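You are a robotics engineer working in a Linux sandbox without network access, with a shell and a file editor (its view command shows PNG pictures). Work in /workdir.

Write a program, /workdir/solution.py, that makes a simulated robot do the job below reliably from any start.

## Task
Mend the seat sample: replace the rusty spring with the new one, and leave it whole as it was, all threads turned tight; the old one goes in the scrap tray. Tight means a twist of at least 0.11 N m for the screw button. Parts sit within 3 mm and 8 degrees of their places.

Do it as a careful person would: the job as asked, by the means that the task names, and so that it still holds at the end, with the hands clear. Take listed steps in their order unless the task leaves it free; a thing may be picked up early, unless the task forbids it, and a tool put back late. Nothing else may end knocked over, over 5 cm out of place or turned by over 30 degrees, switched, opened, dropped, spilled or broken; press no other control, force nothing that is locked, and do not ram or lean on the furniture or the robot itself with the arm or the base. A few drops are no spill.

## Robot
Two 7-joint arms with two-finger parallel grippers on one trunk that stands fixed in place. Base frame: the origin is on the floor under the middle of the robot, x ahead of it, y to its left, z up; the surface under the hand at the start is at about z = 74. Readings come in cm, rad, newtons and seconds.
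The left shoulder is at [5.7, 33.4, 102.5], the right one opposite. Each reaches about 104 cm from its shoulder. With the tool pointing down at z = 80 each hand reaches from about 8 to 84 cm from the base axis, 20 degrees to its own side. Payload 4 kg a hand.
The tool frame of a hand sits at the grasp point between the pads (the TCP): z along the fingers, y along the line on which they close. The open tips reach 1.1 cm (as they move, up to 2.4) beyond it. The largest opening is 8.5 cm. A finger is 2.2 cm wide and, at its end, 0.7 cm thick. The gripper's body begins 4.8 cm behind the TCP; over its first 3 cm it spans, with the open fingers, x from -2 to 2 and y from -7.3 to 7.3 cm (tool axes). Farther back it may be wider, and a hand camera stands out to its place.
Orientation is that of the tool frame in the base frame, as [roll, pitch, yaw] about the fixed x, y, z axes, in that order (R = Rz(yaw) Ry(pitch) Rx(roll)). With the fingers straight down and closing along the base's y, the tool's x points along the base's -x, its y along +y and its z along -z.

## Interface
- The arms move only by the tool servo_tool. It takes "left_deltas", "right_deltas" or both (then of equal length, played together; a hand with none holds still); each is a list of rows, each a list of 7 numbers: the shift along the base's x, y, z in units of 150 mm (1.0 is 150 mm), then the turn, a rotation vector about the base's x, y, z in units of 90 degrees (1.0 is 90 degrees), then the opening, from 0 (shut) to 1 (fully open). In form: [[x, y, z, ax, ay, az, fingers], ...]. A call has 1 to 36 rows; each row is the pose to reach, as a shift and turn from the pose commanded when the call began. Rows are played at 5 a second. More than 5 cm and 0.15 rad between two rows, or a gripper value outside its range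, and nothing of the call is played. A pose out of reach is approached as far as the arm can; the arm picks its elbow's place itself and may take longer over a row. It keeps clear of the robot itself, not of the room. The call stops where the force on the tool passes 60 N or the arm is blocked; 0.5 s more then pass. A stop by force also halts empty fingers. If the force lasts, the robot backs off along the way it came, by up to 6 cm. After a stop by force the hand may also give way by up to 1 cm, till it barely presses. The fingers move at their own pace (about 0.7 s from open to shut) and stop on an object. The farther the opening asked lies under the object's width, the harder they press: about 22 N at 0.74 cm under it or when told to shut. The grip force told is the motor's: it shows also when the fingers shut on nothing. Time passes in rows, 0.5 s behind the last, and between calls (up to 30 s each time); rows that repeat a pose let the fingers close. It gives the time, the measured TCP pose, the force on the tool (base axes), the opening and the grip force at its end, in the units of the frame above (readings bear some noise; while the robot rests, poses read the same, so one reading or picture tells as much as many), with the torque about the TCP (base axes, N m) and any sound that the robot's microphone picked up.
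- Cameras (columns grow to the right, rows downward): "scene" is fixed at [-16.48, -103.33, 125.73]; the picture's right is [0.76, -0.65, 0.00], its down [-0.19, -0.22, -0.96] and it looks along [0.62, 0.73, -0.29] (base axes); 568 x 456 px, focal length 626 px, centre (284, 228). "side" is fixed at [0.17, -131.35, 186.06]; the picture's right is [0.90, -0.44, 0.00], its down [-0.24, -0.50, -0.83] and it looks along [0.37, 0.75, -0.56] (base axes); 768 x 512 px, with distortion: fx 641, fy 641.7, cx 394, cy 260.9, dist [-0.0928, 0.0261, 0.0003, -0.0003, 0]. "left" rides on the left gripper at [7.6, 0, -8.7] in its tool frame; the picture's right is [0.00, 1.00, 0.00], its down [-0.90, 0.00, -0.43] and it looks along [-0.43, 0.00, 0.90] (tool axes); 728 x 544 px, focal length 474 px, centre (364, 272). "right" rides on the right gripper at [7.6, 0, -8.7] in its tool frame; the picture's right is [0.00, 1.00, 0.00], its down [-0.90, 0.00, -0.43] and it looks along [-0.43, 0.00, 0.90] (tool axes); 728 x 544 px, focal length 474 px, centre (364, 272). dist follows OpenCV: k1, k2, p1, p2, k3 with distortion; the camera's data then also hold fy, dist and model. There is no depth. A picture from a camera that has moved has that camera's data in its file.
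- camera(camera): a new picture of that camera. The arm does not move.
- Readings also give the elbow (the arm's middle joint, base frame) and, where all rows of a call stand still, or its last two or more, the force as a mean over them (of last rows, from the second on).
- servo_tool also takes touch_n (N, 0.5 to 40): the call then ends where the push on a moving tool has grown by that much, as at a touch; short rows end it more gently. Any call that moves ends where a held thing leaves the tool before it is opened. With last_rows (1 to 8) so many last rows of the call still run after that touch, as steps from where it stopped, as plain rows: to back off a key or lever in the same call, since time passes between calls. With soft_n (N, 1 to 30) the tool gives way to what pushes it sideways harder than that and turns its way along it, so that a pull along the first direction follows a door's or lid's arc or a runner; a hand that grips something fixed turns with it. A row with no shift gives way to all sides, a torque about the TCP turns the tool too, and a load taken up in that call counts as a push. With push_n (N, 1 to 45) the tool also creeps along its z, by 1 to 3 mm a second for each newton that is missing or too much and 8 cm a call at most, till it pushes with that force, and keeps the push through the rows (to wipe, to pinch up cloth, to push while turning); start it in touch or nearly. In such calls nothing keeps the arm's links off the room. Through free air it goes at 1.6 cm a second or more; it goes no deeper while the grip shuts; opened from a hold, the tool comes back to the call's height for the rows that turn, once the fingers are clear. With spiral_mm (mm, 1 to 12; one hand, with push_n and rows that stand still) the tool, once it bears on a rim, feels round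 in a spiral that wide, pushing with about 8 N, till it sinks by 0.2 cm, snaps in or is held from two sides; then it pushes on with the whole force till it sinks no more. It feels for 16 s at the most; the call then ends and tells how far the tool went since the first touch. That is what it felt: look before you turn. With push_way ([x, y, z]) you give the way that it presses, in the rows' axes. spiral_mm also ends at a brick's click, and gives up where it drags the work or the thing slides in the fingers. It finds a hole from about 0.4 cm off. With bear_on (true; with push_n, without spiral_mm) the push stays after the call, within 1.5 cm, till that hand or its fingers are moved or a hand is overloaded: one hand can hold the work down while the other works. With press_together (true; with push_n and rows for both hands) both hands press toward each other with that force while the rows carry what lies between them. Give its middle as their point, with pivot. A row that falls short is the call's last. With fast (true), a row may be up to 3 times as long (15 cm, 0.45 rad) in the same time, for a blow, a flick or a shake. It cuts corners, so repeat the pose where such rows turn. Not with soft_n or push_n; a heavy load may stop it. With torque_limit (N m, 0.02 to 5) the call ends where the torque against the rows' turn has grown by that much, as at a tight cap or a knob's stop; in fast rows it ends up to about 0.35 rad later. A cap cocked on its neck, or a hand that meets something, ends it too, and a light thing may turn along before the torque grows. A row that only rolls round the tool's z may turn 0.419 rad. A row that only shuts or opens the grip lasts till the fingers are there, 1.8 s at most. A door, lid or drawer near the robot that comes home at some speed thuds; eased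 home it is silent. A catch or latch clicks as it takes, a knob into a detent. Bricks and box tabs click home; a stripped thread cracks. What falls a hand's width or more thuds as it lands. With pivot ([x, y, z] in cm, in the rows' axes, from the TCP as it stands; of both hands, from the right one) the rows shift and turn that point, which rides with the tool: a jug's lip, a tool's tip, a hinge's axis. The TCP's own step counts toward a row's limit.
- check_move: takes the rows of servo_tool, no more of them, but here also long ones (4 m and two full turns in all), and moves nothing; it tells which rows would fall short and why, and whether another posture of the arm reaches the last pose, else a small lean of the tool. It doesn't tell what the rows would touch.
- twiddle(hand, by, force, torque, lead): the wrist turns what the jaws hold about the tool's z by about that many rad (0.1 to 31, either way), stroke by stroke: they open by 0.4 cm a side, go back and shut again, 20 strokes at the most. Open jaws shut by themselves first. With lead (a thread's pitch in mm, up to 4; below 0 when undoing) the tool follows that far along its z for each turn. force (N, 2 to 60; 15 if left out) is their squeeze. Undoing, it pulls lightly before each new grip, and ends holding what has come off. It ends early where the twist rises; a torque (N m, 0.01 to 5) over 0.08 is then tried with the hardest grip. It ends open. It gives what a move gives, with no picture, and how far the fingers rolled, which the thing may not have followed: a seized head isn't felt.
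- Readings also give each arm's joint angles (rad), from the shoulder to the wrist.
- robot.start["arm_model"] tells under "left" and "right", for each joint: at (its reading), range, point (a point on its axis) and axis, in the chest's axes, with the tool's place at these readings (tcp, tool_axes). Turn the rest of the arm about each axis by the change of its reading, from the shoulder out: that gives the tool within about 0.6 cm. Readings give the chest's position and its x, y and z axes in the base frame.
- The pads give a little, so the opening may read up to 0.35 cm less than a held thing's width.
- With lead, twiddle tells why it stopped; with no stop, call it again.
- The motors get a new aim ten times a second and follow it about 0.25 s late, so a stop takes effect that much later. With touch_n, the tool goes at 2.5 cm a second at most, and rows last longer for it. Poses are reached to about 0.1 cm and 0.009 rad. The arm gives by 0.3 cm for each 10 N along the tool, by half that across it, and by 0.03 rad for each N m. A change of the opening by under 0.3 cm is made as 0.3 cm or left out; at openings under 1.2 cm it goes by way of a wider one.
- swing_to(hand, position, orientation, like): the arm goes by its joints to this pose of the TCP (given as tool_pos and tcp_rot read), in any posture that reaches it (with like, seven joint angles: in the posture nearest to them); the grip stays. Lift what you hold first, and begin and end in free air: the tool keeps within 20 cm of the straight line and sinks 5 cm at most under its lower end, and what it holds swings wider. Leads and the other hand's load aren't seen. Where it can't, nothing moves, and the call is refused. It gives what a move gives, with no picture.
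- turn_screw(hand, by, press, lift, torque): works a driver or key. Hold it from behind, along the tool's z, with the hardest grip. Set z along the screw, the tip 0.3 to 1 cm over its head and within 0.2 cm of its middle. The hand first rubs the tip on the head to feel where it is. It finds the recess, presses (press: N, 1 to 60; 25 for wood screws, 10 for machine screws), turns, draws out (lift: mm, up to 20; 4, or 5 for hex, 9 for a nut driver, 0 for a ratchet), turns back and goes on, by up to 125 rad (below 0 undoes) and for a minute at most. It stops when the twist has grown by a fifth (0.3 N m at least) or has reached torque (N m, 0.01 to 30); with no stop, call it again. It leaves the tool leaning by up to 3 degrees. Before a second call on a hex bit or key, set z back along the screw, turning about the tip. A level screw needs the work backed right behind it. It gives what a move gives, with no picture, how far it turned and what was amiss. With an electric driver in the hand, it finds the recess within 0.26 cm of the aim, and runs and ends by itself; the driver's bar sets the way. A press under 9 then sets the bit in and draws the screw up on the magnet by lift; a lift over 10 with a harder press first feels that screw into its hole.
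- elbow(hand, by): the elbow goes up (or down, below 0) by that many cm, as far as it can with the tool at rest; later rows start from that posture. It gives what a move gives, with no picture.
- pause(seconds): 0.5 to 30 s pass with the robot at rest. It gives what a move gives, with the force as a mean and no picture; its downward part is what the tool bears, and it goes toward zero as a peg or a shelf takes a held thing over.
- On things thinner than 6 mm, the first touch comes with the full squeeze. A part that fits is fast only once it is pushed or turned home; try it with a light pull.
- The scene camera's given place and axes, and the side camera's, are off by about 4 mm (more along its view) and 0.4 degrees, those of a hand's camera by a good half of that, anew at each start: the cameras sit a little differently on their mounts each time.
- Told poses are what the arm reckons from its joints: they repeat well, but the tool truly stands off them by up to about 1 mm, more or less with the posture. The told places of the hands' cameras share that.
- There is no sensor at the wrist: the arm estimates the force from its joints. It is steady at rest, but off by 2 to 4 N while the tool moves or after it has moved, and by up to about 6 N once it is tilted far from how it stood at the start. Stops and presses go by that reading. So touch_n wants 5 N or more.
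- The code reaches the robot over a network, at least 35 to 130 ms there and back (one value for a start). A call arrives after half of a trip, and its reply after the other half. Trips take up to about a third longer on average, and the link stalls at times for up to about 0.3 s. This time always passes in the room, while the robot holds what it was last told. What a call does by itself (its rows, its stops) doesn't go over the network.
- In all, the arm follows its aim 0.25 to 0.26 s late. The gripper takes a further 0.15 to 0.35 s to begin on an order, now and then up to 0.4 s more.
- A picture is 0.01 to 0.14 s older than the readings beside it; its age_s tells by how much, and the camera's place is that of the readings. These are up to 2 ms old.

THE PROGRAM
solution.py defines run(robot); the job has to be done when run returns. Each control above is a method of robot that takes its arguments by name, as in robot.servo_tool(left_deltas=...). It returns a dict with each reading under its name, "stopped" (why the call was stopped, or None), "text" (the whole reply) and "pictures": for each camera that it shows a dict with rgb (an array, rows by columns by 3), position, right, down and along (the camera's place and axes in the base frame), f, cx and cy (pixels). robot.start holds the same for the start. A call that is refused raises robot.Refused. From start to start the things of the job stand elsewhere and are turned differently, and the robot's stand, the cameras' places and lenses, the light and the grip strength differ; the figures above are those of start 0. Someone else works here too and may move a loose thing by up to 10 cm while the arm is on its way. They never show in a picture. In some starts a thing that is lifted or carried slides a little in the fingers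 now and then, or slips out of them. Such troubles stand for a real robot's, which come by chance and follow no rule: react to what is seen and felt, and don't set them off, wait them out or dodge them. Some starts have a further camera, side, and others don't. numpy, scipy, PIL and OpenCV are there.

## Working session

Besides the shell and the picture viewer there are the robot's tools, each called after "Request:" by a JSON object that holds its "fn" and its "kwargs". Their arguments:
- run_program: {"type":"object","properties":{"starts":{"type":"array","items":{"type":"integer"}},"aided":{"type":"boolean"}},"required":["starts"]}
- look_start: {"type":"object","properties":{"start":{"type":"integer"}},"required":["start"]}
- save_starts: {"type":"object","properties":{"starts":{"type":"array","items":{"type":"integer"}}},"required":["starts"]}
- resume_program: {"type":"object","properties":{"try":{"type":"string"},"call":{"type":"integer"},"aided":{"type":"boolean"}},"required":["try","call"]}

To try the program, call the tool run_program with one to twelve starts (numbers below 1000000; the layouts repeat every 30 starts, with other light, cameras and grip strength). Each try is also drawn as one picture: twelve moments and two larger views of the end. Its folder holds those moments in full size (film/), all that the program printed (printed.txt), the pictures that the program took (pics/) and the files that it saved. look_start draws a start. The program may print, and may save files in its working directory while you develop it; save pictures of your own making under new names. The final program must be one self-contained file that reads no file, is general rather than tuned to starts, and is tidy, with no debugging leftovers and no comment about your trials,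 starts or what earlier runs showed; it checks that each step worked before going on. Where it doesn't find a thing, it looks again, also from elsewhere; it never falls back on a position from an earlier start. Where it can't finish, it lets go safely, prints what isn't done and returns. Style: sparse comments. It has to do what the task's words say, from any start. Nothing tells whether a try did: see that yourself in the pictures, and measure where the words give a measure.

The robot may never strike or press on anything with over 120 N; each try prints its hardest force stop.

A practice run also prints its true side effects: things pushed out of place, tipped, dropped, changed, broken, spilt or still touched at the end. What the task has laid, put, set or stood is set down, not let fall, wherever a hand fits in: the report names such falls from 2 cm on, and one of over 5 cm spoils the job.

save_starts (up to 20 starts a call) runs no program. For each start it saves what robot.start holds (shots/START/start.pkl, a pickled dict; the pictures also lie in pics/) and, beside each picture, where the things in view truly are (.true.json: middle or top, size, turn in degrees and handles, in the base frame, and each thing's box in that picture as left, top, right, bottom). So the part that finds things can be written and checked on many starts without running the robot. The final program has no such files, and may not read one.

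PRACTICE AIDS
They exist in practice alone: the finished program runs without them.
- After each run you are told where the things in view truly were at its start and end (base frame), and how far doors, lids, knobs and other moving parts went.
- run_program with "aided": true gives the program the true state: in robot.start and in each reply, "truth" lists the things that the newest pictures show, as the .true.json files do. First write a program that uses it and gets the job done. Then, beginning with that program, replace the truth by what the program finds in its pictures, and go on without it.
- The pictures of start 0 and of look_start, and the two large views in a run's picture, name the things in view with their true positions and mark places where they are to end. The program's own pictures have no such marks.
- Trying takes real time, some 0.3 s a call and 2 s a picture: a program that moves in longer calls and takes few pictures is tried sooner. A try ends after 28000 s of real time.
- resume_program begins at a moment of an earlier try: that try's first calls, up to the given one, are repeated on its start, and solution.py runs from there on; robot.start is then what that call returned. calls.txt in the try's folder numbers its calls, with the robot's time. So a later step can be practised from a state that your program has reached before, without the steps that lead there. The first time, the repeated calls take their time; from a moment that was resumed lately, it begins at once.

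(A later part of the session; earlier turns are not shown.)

```bash
cd /workdir; cat src/a_geom.py; cat src/e_arm.py
```

```text
"""Mends the seat sample: buttons off, pads off, springs swapped, pads on, buttons tight.

Lengths are in cm and angles in rad. A part's own frame has its origin in the middle of
its foot, z up and, for long parts, x along its length.
"""
import itertools
from dataclasses import dataclass

import cv2
import numpy as np
from scipy.spatial.transform import Rotation

UP = np.array([0.0, 0.0, 1.0])
HAND_LENGTH, HAND_RADIUS = 31.0, 10.6


def turn(vector):
    return Rotation.from_rotvec(vector).as_matrix()


def turn_vector(matrix):
    return Rotation.from_matrix(matrix).as_rotvec()


def wrap(angle):
    return (angle + np.pi) % (2 * np.pi) - np.pi


def ramp(count):
    return np.arange(1, count + 1) / count


class Pose:
    def __init__(self, p=(0, 0, 0), R=np.eye(3)):
        self.p = np.array(p, float)
        self.R = np.array(R, float)

    def __call__(self, points):
        return np.asarray(points, float) @ self.R.T + self.p

    def __mul__(self, other):
        return Pose(self(other.p), self.R @ other.R)

    def __add__(self, shift):
        return Pose(self.p + shift, self.R)

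    def inverse(self):
        return Pose(-self.p @ self.R, self.R.T)

    @property
    def heading(self):
        return np.arctan2(self.R[1, 0], self.R[0, 0])

    @property
    def tilt(self):
        return np.arccos(min(1.0, abs(self.R[2, 2])))


def upright(p, heading=0.0):
    return Pose(p, turn(heading * UP))


def pitched(angle):
    return Pose(R=turn((0, angle, 0)))


def rolled(angle):
    return Pose(R=turn((angle, 0, 0)))


def leaning(pivot, vector):
    return Pose(pivot, turn(vector)) * Pose(np.negative(pivot))


def pointing_down(p, heading):
    """Tool pose with the fingers straight down and the camera toward the heading."""
    return Pose(p, turn(heading * UP) @ np.diag([1.0, -1.0, -1.0]))


def erect(tool):
    """The tool pose without any large lean."""
    return tool if tool.tilt < 0.25 else pointing_down(tool.p, tool.heading)


def finger_reach(opening):
    """How far the finger tips stand beyond the TCP."""
    return np.sqrt(5.7 ** 2 - (opening / 2 - 0.55) ** 2) - 3.24


def hand_points(opening):
    """Points on the outside of the hand and wrist, in the tool frame."""
    tip, inner = finger_reach(opening), opening / 2
    half = np.concatenate([
        box((-1.1, 1.1), (inner, inner + 0.75), (tip,)),
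        box((-0.7, 0.7), (inner + 1.6,), (tip - 1.2,)),
        box((-2, 2), (inner + 1.0, inner + 2.8), (tip - 3.5,)),
        box((-2, 2), (0, 2.5, 5, 7.3), (-4.8,)),
        box((-4.2, 4.2), (0, 2.5), (-7.5,)),
        box((-10.3, -8, -5.5, 5.5, 8, 10.3), (0, 2.3), (-6.8,)),
        box((-8, -4, 4, 8), (4.8,), (-13.5,)),
    ])
    return np.concatenate([half, half * (1, -1, 1), lathe([(-21, 5.5), (-HAND_LENGTH, 8)], 8)])


def shortfall(points, floor):
    """How far the points must be lifted to keep off the floor."""
    return max(0.0, floor + 0.08 - points[:, 2].min())


def box(xs, ys, zs):
    return np.array([(x, y, z) for x in xs for y in ys for z in zs], float)


def rounded_box(length, width, height, radius):
    corners = box((-1, 1), (-1, 1), (-1, 1))
    ways = box(*[(0, 0.5, 1)] * 3)[1:]
    ways /= np.linalg.norm(ways, axis=1, keepdims=True)
    core = np.array([length, width, height]) / 2 - radius
    return (corners[:, None] * (core + radius * ways)).reshape(-1, 3) + height / 2 * UP


def lathe(profile, count=36):
    angles = np.arange(count) * 2 * np.pi / count
    return np.array([(r * np.cos(a), r * np.sin(a), z) for z, r in profile for a in angles])


class Setback(Exception):
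    """A step went wrong; it may work when it is tried again."""


ARM_FOLDED, ARM_SPAN, WRIST_RANGE = 30.0, 72.7, 2.8
FULLY_OPEN, GUARD = 8.5, 12.0


class Arm:
    def __init__(self, robot, name, readings, table):
        self.robot, self.name, self.readings, self.table = robot, name, readings, table
        self.side = 1 if name == "left" else -1
        chest = Pose(readings["chest position"], np.transpose(readings["chest axes"]))
        self.shoulder = chest(readings["arm_model"][name]["point"][1])
        self.opening = min(self.width, FULLY_OPEN)
        self.mount, self.wood = None, None
        self.load, self.hold = None, None
        self.aim = self.pose

    def read(self, key):
        return self.readings[f"{self.name}_{key}"]

    @property
    def width(self):
        return self.read("gripper_width")

    @property
    def pose(self):
        return Pose(self.read("tool_pos"), Rotation.from_euler("xyz", self.read("tcp_rot")).as_matrix())

    @property
    def heading(self):
        """The tool's heading, counted so that it does not wrap within the wrist's range."""
        rough = self.bearing(self.pose.p) - self.side * self.read("joint angles")[6]
        return rough + wrap(self.pose.heading - rough)

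    def bearing(self, p):
        return np.arctan2(p[..., 1] - self.shoulder[1], p[..., 0] - self.shoulder[0])

    def slack(self, p):
        """How much reach is left with the tool pointing down at p."""
        return ARM_SPAN - np.linalg.norm(p + HAND_LENGTH * UP - self.shoulder, axis=-1)

    def reaches(self, tool):
        wrist = tool((0, 0, -HAND_LENGTH))
        span = np.linalg.norm(wrist - self.shoulder, axis=-1)
        return ((ARM_FOLDED < span) & (span < ARM_SPAN) & (self.slack(tool.p) > 0)
                & (np.abs(wrap(tool.heading - self.bearing(wrist))) < WRIST_RANGE))

    def roll_to(self, tool):
        bearing = self.bearing(tool.p)
        return bearing + wrap(tool.heading - bearing) - self.heading

    def drawn_in(self, p):
        """The nearest point at the same height that the tool can reach and turn in with ease."""
        p = self.table.off_wall(p)
        out = (p - self.shoulder) * (1, 1, 0)
        most = np.sqrt(ARM_SPAN ** 2 - (p[2] + HAND_LENGTH - self.shoulder[2]) ** 2)
        return p + out * (np.clip(np.linalg.norm(out), ARM_FOLDED + 4, most) / np.linalg.norm(out) - 1)

    def lowered(self, p):
        """The highest point at or under p that the tool can reach, off the wall."""
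        p = self.table.off_wall(p)
        out = min(np.linalg.norm((p - self.shoulder)[:2]), ARM_SPAN)
        most = self.shoulder[2] - HAND_LENGTH + np.sqrt(ARM_SPAN ** 2 - out ** 2)
        return np.r_[p[:2], min(p[2], most)]

    def call(self, control, **arguments):
        reply = getattr(self.robot, control)(**arguments)
        self.readings.update(reply)
        if control in ("twiddle", "swing_to"):
            self.aim = self.pose
        return reply

    def track_aim(self, shift, vector, stopped):
        """Keeps the commanded pose, which is steadier than the measured one but must not drift from it."""
        aim, now = Pose(self.aim.p + shift, turn(vector) @ self.aim.R), self.pose
        offset, lean = now.p - aim.p, turn_vector(now.R @ aim.R.T)
        share = 1.0 if stopped or np.linalg.norm(offset) > 0.25 or np.linalg.norm(lean) > 0.02 else 0.3
        self.aim = Pose(aim.p + share * offset, turn(share * lean) @ aim.R)

    def play(self, steps, **options):
        """Plays (shift, turn vector) pairs from the pose now commanded. True if it ran to the end."""
        rows = [[*map(float, np.r_[np.divide(shift, 15), np.divide(vector, np.pi / 2)]), self.opening / FULLY_OPEN]
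                for shift, vector in steps]
        reply = self.call("servo_tool", **{f"{self.name}_deltas": rows}, **options)
        self.track_aim(*steps[-1], reply["stopped"])
        if self.load and self.read("gripper_force") < 0.3 and self.width < self.opening + 0.12:
            self.lose_load()
        return not reply["stopped"]

    def lose_load(self):
        part, self.load = self.load, None
        part.lose(self.pose * self.hold)
        raise Setback(f"the {part.name} is not in the hand")

    def follow(self, poses, **options):
        return self.play([(pose.p - self.aim.p, turn_vector(pose.R @ self.aim.R.T)) for pose in poses], **options)

    def shift(self, shift, **options):
        return self.play([(shift, np.zeros(3))], **options)

    def swivel(self):
        """The elbow's angle and distance outward from the upright plane through shoulder and wrist."""
        to_wrist = self.pose((0, 0, -HAND_LENGTH)) - self.shoulder
        across = np.cross(UP, to_wrist) / np.linalg.norm(to_wrist[:2])
        top = np.cross(to_wrist, across) / np.linalg.norm(to_wrist)
        elbow = self.read("elbow") - self.shoulder
        return self.side * np.arctan2(elbow @ across, elbow @ top), self.side * elbow @ across

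    def free_roll(self, way):
        """The elbow swings along with a roll; this much roll keeps it from swinging out into the room."""
        return 2 * np.pi if self.side * way > 0 else max(1.1, 1.1 - 5 * self.swivel()[0])

    def mind_elbow(self, inward=np.pi):
        angle, distance = self.swivel()
        if distance > 3 or angle < -inward:
            self.call("elbow", hand=self.name, by=30)

    def twist(self, angle, rise=0.0, **options):
        """Rolls about the upright and rises meanwhile. True if it ran to the end."""
        left = 1.0
        while left * abs(angle) > 0.01:
            share = min(left, self.free_roll(angle) / abs(angle))
            count = int(share * abs(angle) / 0.41) + 1
            if not self.play([(rise * t * UP, angle * t * UP) for t in share * ramp(count)], **options):
                return False
            left -= share
            self.mind_elbow()
        return True

    def go(self, goal, step=3.5, heading=None, **options):
        """Moves in a straight line, turning to the given heading if any. True if it got there.
        Long rolls and leans are made in stages, so that the elbow can be taken in between them."""
        for _ in range(10):
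            start, first = self.aim, self.heading + wrap(self.aim.heading - self.heading)
            sweep = wrap(goal.heading - first) if heading is None else heading - first
            lean = turn_vector(start.R.T @ turn(-sweep * UP) @ goal.R)
            roll, slant = abs(sweep) + 1e-3, np.linalg.norm(lean) + 1e-3
            count = 1 + int(max(np.linalg.norm(goal.p - start.p) / step, (roll + slant) / 0.125))
            rows = int(min(36, count * min(2.8 / roll, self.free_roll(sweep) / roll, 0.35 / slant)))
            if not self.follow([Pose(start.p + t * (goal.p - start.p), turn(t * sweep * UP) @ start.R @ turn(t * lean))
                                for t in ramp(count)[:rows]], **options):
                break
            if heading is not None or rows < count:
                self.mind_elbow(inward=0.6)
            if rows >= count:
                return True
        return False

    def insist(self, goal, **options):
        """Like go, but goes on after a gentle stop while that brings it nearer, as the sense of touch can err."""
        for attempt in range(5):
            gap = np.linalg.norm(goal.p - self.pose.p)
            if self.go(goal, **options):
                return True
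            hard = any(word in str(self.readings["stopped"]) for word in ("blocked", "limit"))
            if hard or attempt and np.linalg.norm(goal.p - self.pose.p) > gap - 0.4:
                break
        return False

    def reach(self, goal, **options):
        """For moves that must not meet anything."""
        if not self.insist(goal, **options):
            raise Setback(f"the {self.name} hand met something on its way")

    def unwind(self):
        """Swings into the plain posture if the upper arm is twisted or leans back."""
        joints = self.read("joint angles")
        if joints[1] < 0.1 or abs(joints[2]) > 1:
            place = self.shoulder + (35, -10 * self.side, 11)
            bearing = float(self.bearing(place))
            self.call("swing_to", hand=self.name, position=place.tolist(),
                      orientation=[np.pi, 0.0, bearing - self.side * WRIST_RANGE],
                      like=[-self.side * bearing, 0.2, 0.0, 1.4, 0.0, 1.55, WRIST_RANGE])

    def rise(self, height):
        here = self.pose
        if here.p[2] < height - 0.5:
            above = np.r_[here.p[:2], height]
            for p in (self.lowered(above), self.drawn_in(above)):
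                if p[2] > self.pose.p[2] + 0.3:
                    self.reach(Pose(p, erect(here).R))

    def travel(self, goal, height):
        """Goes up to the height, across, and down to the goal; it takes a lean only on the way down."""
        heading = self.bearing(goal.p) + np.clip(wrap(goal.heading - self.bearing(goal.p)), -2.9, 2.9)
        if np.linalg.norm((goal.p - self.pose.p)[:2]) < 0.6 and abs(heading - self.heading) < 0.03:
            return self.reach(goal)
        goal = Pose(goal.p, turn((heading - goal.heading) * UP) @ goal.R)
        above = np.r_[goal.p[:2], max(height, goal.p[2])]
        self.rise(height)
        self.reach(erect(Pose(self.drawn_in(above), goal.R)), heading=heading)
        for stop in (erect(Pose(self.lowered(above), goal.R)), goal):
            if self.pose.p[2] > stop.p[2] + 0.3 and self.slack(stop.p) > -0.1:
                self.reach(stop)

    def fingers(self, opening):
        if abs(opening - self.opening) > 0.05:
            self.opening = opening
            self.shift(np.zeros(3))

    def let_go(self, opening):
        self.load = None
        self.fingers(opening)

    def take(self, part, tool):
        """Shuts the fingers on the part, which this tool pose grips; harder off its middle."""
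        grip, width = part.pose.inverse() * tool, part.across(part.pose, tool)
        tight = max(0.0, width - part.squeeze - 0.06 * abs(grip.p[0]))
        self.fingers(tight)
        for _ in range(6):
            if not isinstance(part, Pad) or self.grips_calmly():
                break
            self.fingers(width + 0.5)
            self.fingers(tight)
        self.load, self.hold = part, part.hold(grip)

    @property
    def awkward(self):
        """Whether the load is held at a slant or off its middle."""
        return self.hold.R[2, 2] > -0.97 or abs(self.hold.p[0]) > 2

    def grips_calmly(self):
        """Foam can flutter between the fingers, and then they do not carry it."""
        calm, widths, forces = zip(*[(self.shift(np.zeros(3)), self.width, self.read("gripper_force"))
                                     for _ in range(4)][1:])
        return all(calm) and np.ptp(widths) < 0.1 and min(forces) > max(1.2, 0.5 * max(forces))

    def look(self, past_load=True):
        reply = self.call("camera", camera=self.name)
        picture = reply["pictures"][self.name]
        if self.mount is None:
            axes = np.transpose([picture[key] for key in ("right", "down", "along")])
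            self.mount = self.pose.inverse() * Pose(picture["position"], axes)
            self.wood = table_colour(picture["rgb"])
        view = View(picture, self.pose, self.width, self.mount, self.wood)
        if self.load and past_load:
            view.hide((self.pose * self.hold)(self.load.solid))
        return view

    def see_hold(self):
        """Sees how the load sits in the fingers now. Returns the view, or None if that stays unclear."""
        view, part = self.look(past_load=False), self.load
        best = part.fit_held(view, view.tool * self.hold, self.width)
        for slip in part.slips():
            if best.match > 0.72:
                break
            slipped = part.fit_held(view, view.tool * self.hold * slip, self.width)
            if slipped.match > max(0.72, best.match + 0.15):
                best = slipped
        if best.match > 0.45:
            self.hold = view.tool.inverse() * best.pose
            return view

    def check_hold(self):
        view = self.see_hold()
        if not view:
            raise Setback(f"the {self.load.name} does not sit right in the hand")
        return view

    def tool_for(self, pose):
        """The tool pose that puts the load at this pose."""
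        return pose * self.hold.inverse()

    def tool_over(self, pose):
        """Like tool_for, but higher by as much as the fingers would stand out below the load."""
        tool = self.tool_for(pose)
        return tool + shortfall(tool(hand_points(self.width)), self.load.foot(pose)) * UP

    def tug(self):
        """Pulls lightly upward and back. True if what the fingers grip held fast."""
        before = self.pose.p[2]
        self.shift(0.3 * UP)
        fast = self.pose.p[2] - before < 0.17
        self.shift(-0.3 * UP)
        return fast
```

```bash
cd /workdir; sed -n 1,420p src/f_job.py
```

```text
CRUISE, PEEK, STRIDE, DRAG, TRIES = 25.5, 10.0, 0.9, 8.0, 8
RESTS = {"left": (35, -1, 8), "right": (32, -14, 8)}
PAST_SHOULDER = ROD_SHOULDER - 0.45
THREADING = [ROD_TOP - 0.5, ROD_SHOULDER + 0.15, PAST_SHOULDER, PAST_SHOULDER - 0.5]
# Sizes and row counts of the wiggles to try in turn while a pad slides on the rods.
WIGGLES = [(0.05, 12), (0.08, 18), (0.12, 30), (0.2, 36)]
SHOULDER_WIGGLES = [(0.1, 36), (0.12, 36), (0.14, 36), (0.1, 36)]
# Places to look from: arm, shift from the sample along the base's x and y, height over the table, heading.
LOOKOUTS = [(0, -4, 14, 33, 1.57), (0, -15, -4, 36, 1.57), (0, -16, 20, 36, 2.6), (0, -3, 22, 31, -1.57),
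            (1, -16, -24, 36, -2.6), (1, -6, -18, 32, -1.57)]


def wiggle(count, clock=itertools.count()):
    """Steps from 0 to 1, each with a small shift that over time covers the cube from -1 to 1."""
    for t in ramp(count):
        yield t, min(1.0, 8 * t, 8 * (1 - t)) * np.sin(next(clock) * np.array([0.43, 1.26, 0.77]))


def circling(pose, drop, radius, count):
    """Poses that sink while they circle, to find a way past an edge."""
    return [pose + (*min(1.0, 6 * (1 - t)) * radius * np.array([np.cos(k), np.sin(k)]), -drop * t)
            for k, t in enumerate(ramp(count))]


def hole_heights(pose):
    return pose(box((ROD_AT, -ROD_AT), (0,), (0,)))[:, 2]


def stages(start, end):
    return list(np.linspace(start, end, 1 + int(np.ceil(abs(end - start) / STRIDE)))[1:])


class Job:
    def __init__(self, robot):
        readings = dict(robot.start)
        self.table = Table()
        self.arms = self.left, self.right = [Arm(robot, name, readings, self.table) for name in ("left", "right")]
        self.troubles = (Setback, robot.Refused, ValueError, cv2.error)
        self.pads = [Pad("felt pad", "dark grey", 12.2, 1.2), Pad("firm foam pad", "blue", 13.4, 1.8),
                     Pad("soft foam pad", "pink", 15.2, 1.6), Pad("cover pad", "yellow", 16.8, 1.8, 0.56)]
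        self.buttons = [Button("right button", -1), Button("left button", 1)]
        self.rusty, self.spring = RustySpring("rusty spring", "rust"), Spring("new spring", "grey")
        self.tray = Tray()
        self.parts = self.pads + self.buttons + [self.rusty, self.spring, self.tray]
        self.fitted = self.pads + self.buttons + [self.rusty]
        self.sample, self.slot, self.stack = None, None, None

    def steps(self):
        steps = [("look the job over", self.survey, ())]
        steps += [(f"take off the {part.name}", self.remove_button, (part,)) for part in self.buttons]
        steps += [(f"take off the {part.name}", self.remove_pad, (part,)) for part in self.pads[::-1]]
        steps += [("scrap the rusty spring", self.scrap_rusty, ()), ("fit the new spring", self.fit_spring, ())]
        steps += [(f"put back the {part.name}", self.fit_pad, (part,)) for part in self.pads]
        steps += [(f"screw on the {part.name}", self.fit_button, (part,)) for part in self.buttons[::-1]]
        return steps

    def work(self):
        steps = self.steps()
        while steps and self.persist(*steps[0]):
            steps.pop(0)
        self.withdraw()
        if steps:
            print("Not done:", "; ".join(title for title, _, _ in steps))

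    def persist(self, title, step, arguments):
        for attempt in range(TRIES):
            try:
                self.gather()
                if attempt and self.stack:
                    self.inspect()
                step(*arguments)
                return True
            except self.troubles as trouble:
                print(f"Trying to {title}: {trouble}")
        return False

    def withdraw(self):
        for arm in self.arms:
            for step in (self.free_hand, self.rest):
                try:
                    step(arm)
                except self.troubles as trouble:
                    print(f"Withdrawing: {trouble}")

    # Getting about

    def height(self, over_table):
        return self.table.top + over_table

    def travel(self, arm, goal):
        for other in self.arms:
            if other is not arm:
                self.rest(other)
        arm.travel(goal, self.height(CRUISE + 4 * bool(arm.load and arm.awkward)))

    def rest(self, arm):
        place = arm.shoulder + RESTS[arm.name]
        if np.linalg.norm(arm.pose.p - place) > 3:
            heading = np.clip(arm.heading, -2.6, 2.6)
            arm.travel(pointing_down(place, heading), self.height(CRUISE))

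    # Looking

    def calibrate(self, arm):
        arm.fingers(FULLY_OPEN)
        arm.unwind()
        arm.mind_elbow(inward=0.3)
        for shift in (-3 * UP, (-5, 0, 6), (0, 4 * arm.side, 0)):
            correction = find_mount(arm.look())
            if correction:
                arm.mount = correction * arm.mount
                return arm.look()
            arm.reach(arm.pose + shift)
        raise Setback(f"the {arm.name} camera does not show the fingers clearly")

    def look_from(self, arm, place, heading):
        self.travel(arm, pointing_down(arm.drawn_in(place), heading))
        if not arm.load:
            arm.fingers(FULLY_OPEN)
        view = arm.look()
        self.table.carve(view)
        return view

    def look_at(self, point, heading):
        """Looks at the point with the camera toward the heading, or from the near side if that is too far."""
        place = np.r_[point[:2] + 6 * np.array([np.cos(heading), np.sin(heading)]), self.height(33)]
        arm = self.left if self.left.slack(place) > -2 else self.nearest_arm(place)
        if arm.slack(place) < -6 and np.cos(heading - arm.bearing(place)) > 0.7:
            return self.look_at(point, heading + np.pi)
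        return self.look_from(arm, place, heading)

    def lookouts(self):
        centre = self.sample.p if self.sample else np.array([60.0, 10.0])
        for k, x, y, z, heading in LOOKOUTS:
            yield self.look_from(self.arms[k], np.r_[centre[:2] + (x, y), self.height(z)], heading)

    def taken(self, views, part, pose):
        """Whether these views show a look-alike that is accounted for at this pose."""
        others = []
        if part is self.spring:
            others = [self.sample((x, 0, SLAT_TOP)) + part.middle for x in SLOTS if x != self.slot]
        elif part in self.buttons:
            others = [button.pose(button.middle) for button in self.buttons if button.pose and button is not part]
        return any(all(sight_gap(view, pose(part.middle), other) < 2 for view in views) for other in others)

    def recognise(self, views, part, levels=(0.0,), sink=HELD):
        """Finds the part where it was thought to be or else anywhere at these levels over the table."""
        def starts():
            if part.pose:
                yield part.pose
            for level in levels:
                yield from likely_places(views, part, [self.height(level)])

        best = None
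        for start in starts():
            heading = part.pose.heading if part.pose else np.pi / 2
            if isinstance(part, Round):
                start = upright(start.p, heading)
            elif np.cos(start.heading - heading) < 0:
                start = start * upright((0, 0, 0), np.pi)
            found = part.fit_resting(views, start, sink)
            if found.sure > (best.sure if best else part.least_match) and found.seen > 0.4 \
                    and not self.taken(views, part, found.pose):
                best = found
                if best.sure > 0.8:
                    break
        if best:
            part.pose = best.pose
        return best is not None

    def search(self, part, levels=(0.0,), sink=HELD):
        if not any(self.recognise([view], part, levels, sink) for view in self.lookouts()):
            raise Setback(f"the {part.name} is nowhere to be seen")

    def top_pad(self):
        return ([None] + [pad for pad in self.pads if pad in self.fitted])[-1]

    def seat(self, part):
        if part in self.pads:
            return self.sample + part.level * UP
        if part in self.buttons:
            return self.sample * Pose((part.end * ROD_AT, 0, COVER_TOP))
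        return None if self.slot is None else self.sample * Pose((self.slot, 0, SLAT_TOP))

    def place_sample(self, pose):
        self.sample = upright(np.r_[pose.p[:2], self.table.top], pose.heading)
        for part in self.fitted:
            part.pose = self.seat(part)

    def search_top(self, pad, sink):
        try:
            self.search(pad, (pad.level,), sink)
        except Setback:
            if not any(button in self.fitted for button in self.buttons):
                pad.lose(pad.pose)
            raise

    def hangs(self, view, pad):
        """Whether the pad is stuck on the rods above its seat; if so, its pose is noted."""
        if any(button in self.fitted for button in self.buttons):
            return False
        best = Fit(None)
        for level in np.arange(pad.level, ROD_TOP + 1, 1.5):
            found = pad.fit_resting([view], self.sample + level * UP, sink=0.7, pitch=0.06)
            best = max(best, found, key=lambda f: f.sure)
            if best.sure > 0.8:
                break
        if best.sure > 0.6 and hole_heights(best.pose).max() > self.height(pad.level + 0.6):
            pad.pose = best.pose
            return True
        return False

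    def inspect(self, sink=HELD):
        """Looks along the sample from above and finds it anew, by its rods if they are bare."""
        pad = self.top_pad()
        for _ in range(3):
            before = self.sample
            self.travel(self.left, before * pointing_down((6.5, 0, 31.5), 0.0))
            view = self.left.look()
            if pad:
                if not (self.hangs(view, pad) or self.recognise([view], pad, (pad.level,), sink)):
                    self.search_top(pad, sink)
                outline = pad.pose
            else:
                blocks = fit([view], before, block_model, (1, 1, 0.05, HELD, HELD, 0.05, HELD), (30, 15, 8, 4, 3))
                if blocks.match < 0.4:
                    raise Setback("the edge blocks are not where they were")
                outline = blocks.pose
            self.place_sample(outline)
            if np.linalg.norm(self.sample.p - before.p) < 1.5:
                break
        if not any(button in self.fitted for button in self.buttons):
            self.sight_rods()
        if pad:
            pad.pose = outline
        return view

    def sight_rods(self):
        """Places the sample by a close look at each of its bare rods."""
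        arm, feet = self.left, []
        arm.fingers(max(arm.opening, self.pads[0].wide))
        for end in (1, -1):
            tool = self.sample * pointing_down((end * (ROD_AT - 4.2), 0, ROD_TOP + 1.4), 0.0)
            arm.reach(Pose(arm.drawn_in(tool.p), tool.R))
            feet.append(find_rod(arm.look(), self.sample((end * ROD_AT, 0, 0)), self.pads[-1] in self.fitted))
        self.place_sample(upright(feet[0], np.arctan2(*(feet[0] - feet[1])[1::-1])) * Pose((-ROD_AT, 0, 0)))

    def survey(self):
        views = [self.calibrate(arm) for arm in self.arms]
        cover = self.pads[-1]
        if not self.recognise(views, cover, (cover.level,), sink=0.5):
            self.search(cover, (cover.level,), sink=0.5)
        self.table.top = cover.pose.p[2] - cover.level
        self.place_sample(cover.pose)
        views.append(self.inspect(sink=0.5))
        self.table.top = cover.pose.p[2] - cover.level
        self.place_sample(cover.pose)
        for view in views:
            self.table.carve(view)
        for part in (self.spring, self.tray):
            if not any(self.recognise([view], part) for view in views):
                self.search(part)
        for points in (self.sample(BOARD), self.spring.pose(self.spring.solid), self.tray.pose(self.tray.solid)):
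            self.table.forget(points)
        self.feel_table()
        self.stack = self.free_spot(self.left, cover, self.sample.p)

    def feel_table(self):
        """Touches a bare spot with the shut fingers, till two touches agree on the table's height."""
        arm, felt = self.left, np.inf
        spot = self.free_spot(arm, self.buttons[1], self.sample.p)
        arm.fingers(0.0)
        self.travel(arm, spot * pointing_down((0, 0, finger_reach(0) + 2.0), 0.0))
        for _ in range(6):
            arm.go(spot * pointing_down((0, 0, finger_reach(0) - 1.5), 0.0), step=0.15, touch_n=6)
            before, felt = felt, arm.pose.p[2] - finger_reach(0)
            arm.reach(arm.pose + 0.8 * UP)
            if abs(felt - before) < 0.12:
                break
        arm.reach(arm.pose + 5 * UP)
        arm.fingers(FULLY_OPEN)
        if abs(felt - before) > 0.12 or abs(felt - self.table.top) > 1.2:
            raise Setback("the table was not felt where it was seen")
        for part in self.parts:
            part.pose = part.pose and part.pose + (felt - self.table.top) * UP
        self.table.top = felt
        self.place_sample(self.sample)

    # Planning

    def room(self, without, reserved=()):
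        fixed = [BOARD, SLAT] + BLOCKS + [ROD + (x, 0, 0) for x in (ROD_AT, -ROD_AT)]
        fixed += [self.spring.solid + (x, 0, SLAT_TOP) for x in SLOTS if x != self.slot]
        solids = [(self.sample, solid) for solid in fixed] + [(self.tray.pose, wall) for wall in self.tray.walls]
        solids += [(part.pose, part.solid) for part in self.parts if part.pose and part not in (without, self.tray)]
        return self.table.room([(pose.heading, pose(solid)) for pose, solid in solids + list(reserved)])

    def free_spot(self, arm, part, near, reserved=(), release=None, wish=None):
        """A place on the table, close to near, with room for the part, for the hand that takes it again,
        for this arm's hand at the release and, if it can be had, at the wished grip."""
        def space(user, tool):
            usable = user.reaches(tool + places) & (user.slack(places + 1.7 * PEEK * UP) > 0)
            return usable * np.minimum(room.around(places[:, None] + tool(hand_points(part.wide))).min(1), 2.5)

        room = self.room(part, reserved)
        places = CELLS[::2, ::2][room.to_clutter[::2, ::2] > 2]
        places = np.c_[places, np.full(len(places), self.table.top)]
        if part in self.pads:
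            headings = self.sample.heading - np.radians(np.arange(-15, 106, 15))
            rim = box(np.linspace(-14.8, 14.8, 15), (-2.75, 2.75), (0,))
        else:
            headings, rim = np.radians(np.arange(-150, 181, 30)), lathe([(0, part.solid[:, 0].max())], 12)
        best, best_score = None, -np.inf
        for heading in headings:
            laid = upright((0, 0, 0), heading)
            gap = room.on_table(places[:, None] + laid(rim)).min(1)
            hand = space(self.arm_for(part), laid * pointing_down(part.grip, 0.0))
            if release:
                hand = np.minimum(hand, space(arm, laid * release))
            wished = space(arm, laid * wish) if wish else hand
            score = (2 * np.sqrt(np.clip(gap, 0, 5)) + 0.75 * (hand + wished) - 20 * (wished < 0.7)
                     - 0.2 * abs(heading - arm.heading) - 0.04 * np.linalg.norm((places - near)[:, :2], axis=1))
            score[(gap < 0.7) | (hand < 0.7)] = -np.inf
            if len(score) and score.max() > best_score:
                best, best_score = laid + places[np.argmax(score)], score.max()
        if best is None:
            raise Setback(f"there is no room to put the {part.name} down")
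        return best

    def parking(self, arm):
        """Where the load can wait: a pad on the one that goes back after it, anything else on the table."""
        part = arm.load
        stand = part.best_stand(arm.hold)
        release = arm.tool_over(stand)
        if part not in self.pads:
            next_grip, _ = min(part.grips(stand), key=lambda grip: grip[1])
            reserved = [(self.stack, self.pads[-1].solid * (1, 1.4, 4))] if self.rusty in self.fitted else []
            return self.free_spot(arm, part, arm.pose.p, reserved, release, next_grip) * stand
        later = [pad for pad in self.pads if pad.level > part.level and pad.pose and not pad.awry]
        if later:
            for heading in (0, np.pi):
                goal = later[0].pose * upright(later[0].height * UP, heading) * stand
                tool = arm.tool_over(goal)
                if arm.reaches(tool) and self.room(part).ease(tool(hand_points(part.wide))) > -5:
                    return goal
        spot = self.free_spot(arm, part, self.sample.p, (), release)
        if not later:
            self.stack = spot
        return spot * stand

    def best_grip(self, arm, part, pose):
        """The tool pose to take the part with that leaves the hand the most room, if there is one.
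        Only a part that lies awry is taken at a slant or off its middle."""
        room, best, best_score = self.room(part), None, -np.inf
        for tool, cost in part.grips(pose):
            points = np.r_[hand_points(part.wide), hand_points(part.across(pose, tool))]
            rise = shortfall(tool(points), part.foot(pose))
            tool = tool + rise * UP
            if (part.awry or cost < 0.1) and rise < 0.6 and arm.reaches(tool) and not part.has_balked(arm, tool):
                score = room.ease(tool(points)) - cost - 3 * rise - 0.2 * abs(arm.roll_to(tool))
                if score > best_score:
                    best, best_score = tool, score
        return best

    def nearest_arm(self, place):
        return max(self.arms, key=lambda arm: arm.slack(place))

    def arm_for(self, part):
        return self.nearest_arm(self.seat(part).p) if part in self.buttons else self.left

    # Handling

    def locate(self, arm, part):
        """Looks at the part from close above, as it may have been moved. Returns the tool pose to take it with."""
        for _ in range(4):
            before, tool = part.pose, self.best_grip(arm, part, part.pose)
            if tool is None:
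                break
            self.travel(arm, tool + upright((0, 0, 0), before.heading)(part.peek))
            if not self.recognise([arm.look()], part, {0.0, before.p[2] - self.table.top}):
                break
            if np.linalg.norm(part.pose.p - before.p) < 1.5:
                return part.pose * before.inverse() * tool
        part.lose(part.pose)
        raise Setback(f"the {part.name} is not where it was")

    def grasp(self, arm, part, tool, trim=True):
        grip = part.pose.inverse() * tool
        arm.fingers(part.wide)
        self.travel(arm, tool * Pose(-(part.height + 1.0 + 2 * part.awry) * UP))
        arm.reach(tool, step=0.5, touch_n=GUARD)
        if not part.awry:
            found = part.fit_between(arm.look())
            if found.match < 0.4 or np.linalg.norm((found.pose * grip).p - arm.pose.p) > 0.7:
                raise Setback(f"the {part.name} is not between the fingers")
            if trim:
                part.pose = found.pose
                arm.go(part.pose * grip)
        arm.take(part, part.pose * grip)

    def fetch(self, arm, part):
        self.grasp(arm, part, self.locate(arm, part))
        self.lift(arm)

    def lift(self, arm):
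        part = arm.load
        if part in self.fitted:
            self.fitted.remove(part)
        arm.reach(arm.aim + 2 * UP, step=0.5, touch_n=GUARD)

    def park(self, arm):
        if arm.load is self.rusty:
            self.set_down(arm, self.place_in_tray(arm), hover=3.5)
        else:
            self.set_down(arm, self.parking(arm))

    def set_down(self, arm, goal, hover=2.0):
        """Sets the load down and sees that it is there. What was held awkwardly is looked for anew."""
```

```bash
cd /workdir; sed -n 420,811p src/f_job.py
```

```text
        """Sets the load down and sees that it is there. What was held awkwardly is looked for anew."""
        part, awkward = arm.load, arm.awkward
        self.travel(arm, arm.tool_over(goal) + hover * UP)
        if not awkward:
            arm.see_hold()
        self.settle(arm, goal)
        arm.rise(arm.pose.p[2] + PEEK)
        if awkward:
            return part.lose(goal)
        if part in self.pads:
            arm.reach(goal * pointing_down(part.grip + part.peek, 0.0))
        if not self.recognise([arm.look()], part, ()) or np.linalg.norm(part.pose.p - goal.p) > 1.5:
            part.lose(goal)
            raise Setback(f"the {part.name} is not where it was put")

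    def settle(self, arm, pose):
        """Lowers the load until it rests at the pose, lets go and draws back."""
        part, tool = arm.load, arm.tool_over(pose)
        if arm.pose.p[2] > tool.p[2] + 0.6:
            arm.insist(tool + 0.4 * UP, step=0.5, touch_n=GUARD)
        arm.go(tool + -0.1 * UP, step=0.15, touch_n=6)
        arm.let_go(part.wide)
        part.pose, part.awry = pose, False
        arm.reach(arm.aim + (part.height + 1.0) * UP)

    # Recovering

    def free_hand(self, arm):
        if arm.load in self.fitted:
            if arm.load in self.pads:
                self.back_out(arm.load)
            else:
                self.settle(arm, arm.pose * arm.hold)
        if arm.load:
            try:
                self.park(arm)
            finally:
                self.give_up_load(arm)

    def give_up_load(self, arm):
        """Sets down what is still in the hand on any free spot, with the hand upright."""
        part = arm.load
        if part:
            stand = part.as_held(arm.hold)
            goal = self.free_spot(arm, part, arm.pose.p, (), arm.tool_over(stand)) * stand
            self.set_down(arm, goal)
            part.lose(goal)

    def gather(self):
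        """Finds whatever has got away and puts it where it can be taken again."""
        for arm in self.arms:
            self.free_hand(arm)
        for part in self.parts:
            if part.awry:
                part.lose(part.pose)
        for _ in range(TRIES):
            missing = [part for part in self.parts if part.astray and not self.hunt(part)]
            awry = [part for part in self.parts if part.awry]
            if not awry:
                break
            self.put_right(awry[-1])
        for part in missing + awry:
            raise Setback(f"the {part.name} has got away")

    def sighting(self, views, part, near, radius):
        """The part's likeliest pose around this one. One view gives a guess; two must leave little doubt."""
        sure, seen = (0.4, 0.4) if len(views) == 1 else (part.least_fallen, 0.4 if part in self.pads else 0.85)
        for found in fallen_fits(views, part, self.room(part), near, radius):
            if found.sure > sure and found.seen > seen and not self.taken(views, part, found.pose):
                return found.pose

    def hunt(self, part):
        """Looks for the part where it got away and then all round, and from two open sides where it seems to lie."""
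        if part in self.fitted:
            self.fitted.remove(part)
        views = itertools.chain([self.look_at(part.astray.p, self.sample.heading)], self.lookouts())
        for view, radius in zip(views, itertools.count(20, 8)):
            guess = self.sighting([view], part, part.astray, radius)
            if guess:
                point = guess(part.middle)
                x, y, _ = self.sample.inverse()(point)
                pair = [self.look_at(point, self.sample.heading + angle)
                        for angle in (np.pi * (x < -5), np.copysign(np.pi / 2, y))]
                pose = self.sighting(pair, part, guess, 12)
                if pose:
                    self.take_stock(pair, part, part.likeliest(pair[0], pose))
                    return True
        return False

    def take_stock(self, views, part, pose):
        """Notes how a part lies that has been found, and where the pads are that it may have knocked."""
        fall = part.astray(part.middle)[2] - pose(part.middle)[2]
        part.pose, part.astray = pose + max(0.0, self.table.top - part.foot(pose)) * UP, None
        for pad in self.pads:
            if pad.pose and pad is not part and pad not in self.fitted and not pad.awry:
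                self.recognise(views, pad, (pad.pose.p[2] - self.table.top,))
        if self.seat(part) and part.sits_at(self.seat(part)):
            self.fitted.append(part)
            self.place_sample(self.sample)
        else:
            part.awry = True
            if part is self.rusty and self.recognise(views, self.tray) and self.tray.holds(part):
                part.awry = fall > 3 and self.best_grip(self.left, part, part.pose) is not None

    def put_right(self, part):
        for arm in sorted(self.arms, key=lambda arm: arm is not self.arm_for(part)):
            tool = self.best_grip(arm, part, part.pose)
            if tool:
                part.failed_grips.append((arm, tool))
                self.grasp(arm, part, tool)
                self.lift(arm)
                part.failed_grips.clear()
                return self.park(arm)
        part.failed_grips.clear()
        if part not in self.pads:
            raise Setback(f"the {part.name} lies where no hand can take it")
        self.draw_out(part)

    def draw_out(self, pad):
        """Drags a pad lengthwise with the fingertips, so that an end comes free of what it lies beside."""
        arm, room, points, options = self.left, self.room(pad), hand_points(0.0), []
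        for tool, way, cost in pad.presses(pad.pose):
            if arm.reaches(tool) and arm.reaches(tool + DRAG * way):
                ahead = room.around(tool.p + np.outer(np.arange(2, DRAG + 3), way) - finger_reach(0) * UP).min()
                ease = min(room.ease(tool(points) + shift * way) for shift in (0, DRAG))
                options.append((ease + min(ahead, 2.5) - cost, tool, way))
        score, tool, way = max(options, key=lambda option: option[0], default=(-np.inf, None, None))
        if score == -np.inf:
            raise Setback(f"the {pad.name} lies where no hand can take it")
        pad.lose(pad.pose + DRAG * way)
        arm.fingers(0.0)
        self.travel(arm, tool + 3 * UP)
        arm.go(tool + -1.5 * UP, step=0.2, touch_n=5)
        arm.play([(DRAG * t * way, np.zeros(3)) for t in ramp(20)], push_n=9, push_way=[0, 0, -1])
        arm.reach(arm.pose + 3 * UP)

    # Buttons

    def beside_rod(self, button):
        return self.sample * pointing_down((button.end * ROD_AT, 4.0, CRUISE), -np.pi / 2)

    def sight_rod(self, view, button):
        """Where the button's rod stands, as this camera sees it."""
        cover = self.pads[-1]
        found = cover.fit_resting([view], cover.pose)
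        if found.sure < 0.5:
            raise Setback("the sample is not where it was")
        return upright(np.r_[found.pose.p[:2], self.table.top], found.pose.heading)((button.end * ROD_AT, 0, 0))

    def on_thread(self, button, rod, heading):
        foot = rod + (COVER_TOP + PITCH * np.clip(THREAD_TURNS - button.turns, 0, THREAD_TURNS)) * UP
        button.pose = upright(foot, heading)
        return pointing_down(foot + button.grip, heading)

    def regrip(self, arm, button, rod, way):
        """Lets go of the button, rolls back for a full stroke the given way and takes it again."""
        arm.let_go(button.wide)
        arm.twist(arm.bearing(rod) - way * WRIST_RANGE - arm.heading)
        tool = self.on_thread(button, rod, arm.heading)
        arm.go(tool)
        arm.take(button, tool)

    def unscrew(self, arm, button):
        self.travel(arm, self.beside_rod(button))
        rod = self.sight_rod(arm.look(), button)
        tool = self.on_thread(button, rod, arm.bearing(rod) - WRIST_RANGE)
        arm.fingers(button.wide)
        self.travel(arm, tool + 2.5 * UP)
        arm.reach(tool, step=0.5, touch_n=GUARD)
        for _ in range(12):
            self.regrip(arm, button, rod, 1)
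            turns = np.clip(button.turns, 0, WRIST_RANGE / np.pi)
            arm.twist(2 * WRIST_RANGE, PITCH * turns)
            button.turns -= turns
            if not arm.tug():
                button.turns = 0.0
                return self.lift(arm)
        arm.let_go(button.wide)
        raise Setback(f"the {button.name} does not come off")

    def remove_button(self, button):
        if button in self.fitted:
            arm = self.arm_for(button)
            self.unscrew(arm, button)
            self.park(arm)

    def start_thread(self, arm, button):
        """Sets the button on its rod and turns it till the thread holds. Returns the rod."""
        for attempt in range(4):
            self.travel(arm, self.beside_rod(button))
            view = arm.check_hold()
            if arm.hold.tilt > 0.04 or abs(arm.hold.p[0]) > 0.2:
                raise Setback(f"the {button.name} has shifted in the fingers")
            rod = find_rod(view, self.sight_rod(view, button), covered=True)
            seat = upright(rod + (COVER_TOP + PITCH * THREAD_TURNS) * UP, arm.heading)
            arm.reach(arm.tool_for(seat + 1.2 * UP))
            arm.reach(arm.tool_for(seat + 0.4 * UP))
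            arm.follow([arm.tool_for(pose) for pose in circling(seat + 0.3 * UP, 0.45, 0.05 * (attempt + 1), 12)])
            if attempt:
                arm.twist(arm.bearing(rod) + WRIST_RANGE - arm.heading)
            angle = arm.bearing(rod) - WRIST_RANGE - arm.heading
            arm.twist(angle, PITCH * angle / (2 * np.pi))
            arm.shift(0.12 * UP)
            if arm.tug():
                button.turns = -angle / (2 * np.pi)
                return rod
        raise Setback(f"the {button.name} does not take the thread")

    def fit_button(self, button):
        arm = self.arm_for(button)
        if button in self.fitted:
            self.unscrew(arm, button)
        else:
            self.fetch(arm, button)
        rod = self.start_thread(arm, button)
        self.fitted.append(button)
        for _ in range(12):
            self.regrip(arm, button, rod, -1)
            before, sink = arm.heading, PITCH * np.clip(THREAD_TURNS - button.turns, 0, WRIST_RANGE / np.pi)
            ran_on = arm.twist(-2 * WRIST_RANGE, -sink, torque_limit=0.4)
            button.turns += (before - arm.heading) / (2 * np.pi)
            if button.turns > THREAD_TURNS + (0.8 if ran_on else -0.5):
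                break
        button.turns = THREAD_TURNS
        arm.let_go(button.wide)
        arm.twist(arm.bearing(rod) + arm.side * 1.5 - arm.heading)
        arm.go(self.on_thread(button, rod, arm.heading))
        tight = any(arm.call("twiddle", hand=arm.name, by=6.0, force=25, torque=0.45, lead=1.0)["stopped"]
                    for _ in range(3))
        arm.opening = arm.width
        arm.fingers(button.wide + 0.5)
        arm.rise(self.height(CRUISE))
        self.place_sample(self.sample)
        if not tight:
            raise Setback(f"the {button.name} does not come tight")

    # Pads

    def on_rods(self, ends, shift=(0, 0), sway=0.0):
        """The pose of a pad whose holes are on the rods at these heights over the table."""
        near, far = ends
        return self.sample * upright((*shift, (near + far) / 2), sway) * pitched((far - near) / (2 * ROD_AT))

    def held_ends(self):
        return hole_heights(self.left.pose * self.left.hold) - self.table.top

    def ease(self, level, size, count):
        """Brings the held pad level and onto the line of the rods at this height, wiggling it on the way."""
        arm, start = self.left, self.held_ends()
        arm.follow([arm.tool_for(self.on_rods(start + t * (level - start), (size * x, size * y), 0.04 * size * sway))
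                    for t, (x, y, sway) in wiggle(count)], touch_n=GUARD)
        arm.check_hold()
        return self.held_ends()

    def slide(self, levels, way):
        """Takes the held pad up or down the rods level by level. Where an end lags, it goes back to that end."""
        arm, pad = self.left, self.left.load
        for level in levels:
            narrows = way < 0 and level == PAST_SHOULDER
            for size, count in SHOULDER_WIGGLES if narrows else WIGGLES:
                lag = max(way * (level - self.ease(level, size, count)))
                if lag < (0.27 if narrows else 0.45):
                    break
                self.ease(max(level - way * lag + 0.1 * narrows, pad.level + 0.1), 0.05, 8)
                slip = way * (arm.hold(pad.middle)[2] - (pad.grip - pad.middle)[2])
                if slip > (0.5 if way > 0 else 1.1) or arm.hold.tilt > 0.25:
                    raise Setback(f"the {pad.name} sticks on the rods and slips in the fingers")
            else:
                raise Setback(f"the {pad.name} sticks on the rods")

    def draw_off(self):
        self.slide(stages(min(self.held_ends().min(), ROD_TOP + 0.6), ROD_TOP + 0.6), 1)
        self.lift(self.left)

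    def back_out(self, pad):
        """Frees the hand of a pad that is on the rods: down to its seat, up and off, or else where it hangs."""
        arm = self.left
        try:
            if self.held_ends().max() < ROD_SHOULDER - 0.3:
                self.settle(arm, self.seat(pad))
            else:
                self.draw_off()
        finally:
            if arm.load in self.fitted:
                self.settle(arm, arm.pose * arm.hold)

    def grasp_on_rods(self, pad):
        pad.pose = self.on_rods(hole_heights(pad.pose) - self.table.top)
        self.grasp(self.left, pad, pad.pose * pointing_down(pad.grip, 0.0), trim=False)

    def remove_pad(self, pad):
        if pad in self.fitted:
            self.inspect()
            self.grasp_on_rods(pad)
            self.draw_off()
            self.park(self.left)

    def bring_over_rods(self, pad):
        arm = self.left
        self.fetch(arm, pad)
        self.travel(arm, arm.tool_for(self.sample + (ROD_TOP + 2.0) * UP))
        arm.check_hold()
        if arm.awkward:
            raise Setback(f"the {pad.name} has shifted in the fingers")
        arm.reach(arm.tool_for(self.sample + (ROD_TOP + 0.6) * UP))
        arm.reach(arm.tool_for(self.sample + (ROD_TOP + 0.3) * UP))
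        self.fitted.append(pad)

    def seated(self, pad):
        return pad in self.fitted and hole_heights(pad.pose).max() < self.height(pad.level + 0.3)

    def fit_pad(self, pad):
        if self.seated(pad):
            return
        if pad in self.fitted:
            self.grasp_on_rods(pad)
        else:
            self.bring_over_rods(pad)
        level = self.held_ends().max()
        threading = [stage for stage in THREADING if stage < level + 0.2]
        level = min([level] + threading)
        lowest = pad.level + self.left.tool_over(self.sample).p[2] - self.left.tool_for(self.sample).p[2]
        self.slide(threading + (stages(level, lowest + 0.3) if level > lowest + 0.6 else []), -1)
        self.settle(self.left, self.seat(pad))
        self.inspect()
        if not self.seated(pad):
            raise Setback(f"the {pad.name} has not gone all the way down")

    # Springs

    def find_rusty(self):
        view = self.inspect()
        tops = [self.sample(box((x - 1, x, x + 1), (-1, 0, 1), (SLAT_TOP + self.rusty.height,))) for x in SLOTS]
        rust = sample(view.mask("rust"), view.project(np.array(tops))).mean(1)
        if rust.max() < 0.4:
            raise Setback("none of the springs looks rusty")
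        self.slot = SLOTS[np.argmax(rust)]
        self.place_sample(self.sample)

    def place_in_tray(self, arm):
        """Looks at the tray, as it may have been moved, and chooses how to set the rusty spring in it."""
        stand, room = self.rusty.best_stand(arm.hold), self.room(self.rusty)
        for _ in range(3):
            before = self.tray.pose
            tools = [arm.tool_over(upright(before.p + self.tray.floor * UP, heading) * stand)
                     for heading in np.radians(np.arange(0, 360, 10))]
            tool = max(tools, key=lambda tool: (arm.reaches(tool), np.min(room.around((tool + 3 * UP)(hand_points(
                self.rusty.wide))), initial=2.5) - 0.2 * abs(arm.roll_to(tool))))
            peek = tool * Pose((-4, 0, -PEEK - 5))
            self.travel(arm, Pose(arm.drawn_in(peek.p), peek.R))
            if not self.recognise([arm.look()], self.tray):
                self.search(self.tray)
            if np.linalg.norm(self.tray.pose.p - before.p) < 2:
                break
        return tool * arm.hold + (self.tray.pose.p - before.p)

    def scrap_rusty(self):
        if self.rusty in self.fitted:
            self.find_rusty()
            self.grasp(self.left, self.rusty, self.rusty.pose * pointing_down(self.rusty.grip, 0.0))
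            self.lift(self.left)
            self.park(self.left)

    def put_on_peg(self, spring):
        arm, seat = self.left, self.seat(spring)
        self.fetch(arm, spring)
        for radius in (0.05, 0.15, 0.25, 0.35):
            self.travel(arm, arm.tool_for(seat + (spring.height + 1) * UP))
            arm.check_hold()
            if arm.hold.tilt > 0.1 or abs(arm.hold.p[0]) > 0.6:
                raise Setback("the new spring has shifted in the fingers")
            arm.reach(arm.tool_for(seat + (PEG_TOP - SLAT_TOP + 0.5) * UP), step=0.5, touch_n=GUARD)
            arm.follow([arm.tool_for(pose) for pose in circling(seat + 1.1 * UP, 0.5, radius, 14)], touch_n=GUARD)
            arm.go(arm.tool_for(seat + -0.1 * UP), step=0.15, touch_n=6)
            if (arm.pose * arm.hold).p[2] < seat.p[2] + 0.4:
                self.fitted.append(spring)
                return self.settle(arm, seat)
        raise Setback("the new spring does not go onto its peg")

    def fit_spring(self):
        spring = self.spring
        if spring not in self.fitted:
            self.put_on_peg(spring)
        view, seat = self.inspect(), self.seat(spring)
        found = spring.fit_resting([view], seat)
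        if found.match < 0.5 or np.linalg.norm(found.pose.p - seat.p) > 0.3:
            spring.lose(seat)
            raise Setback("the new spring is not on its peg")


def run(robot):
    Job(robot).work()
```

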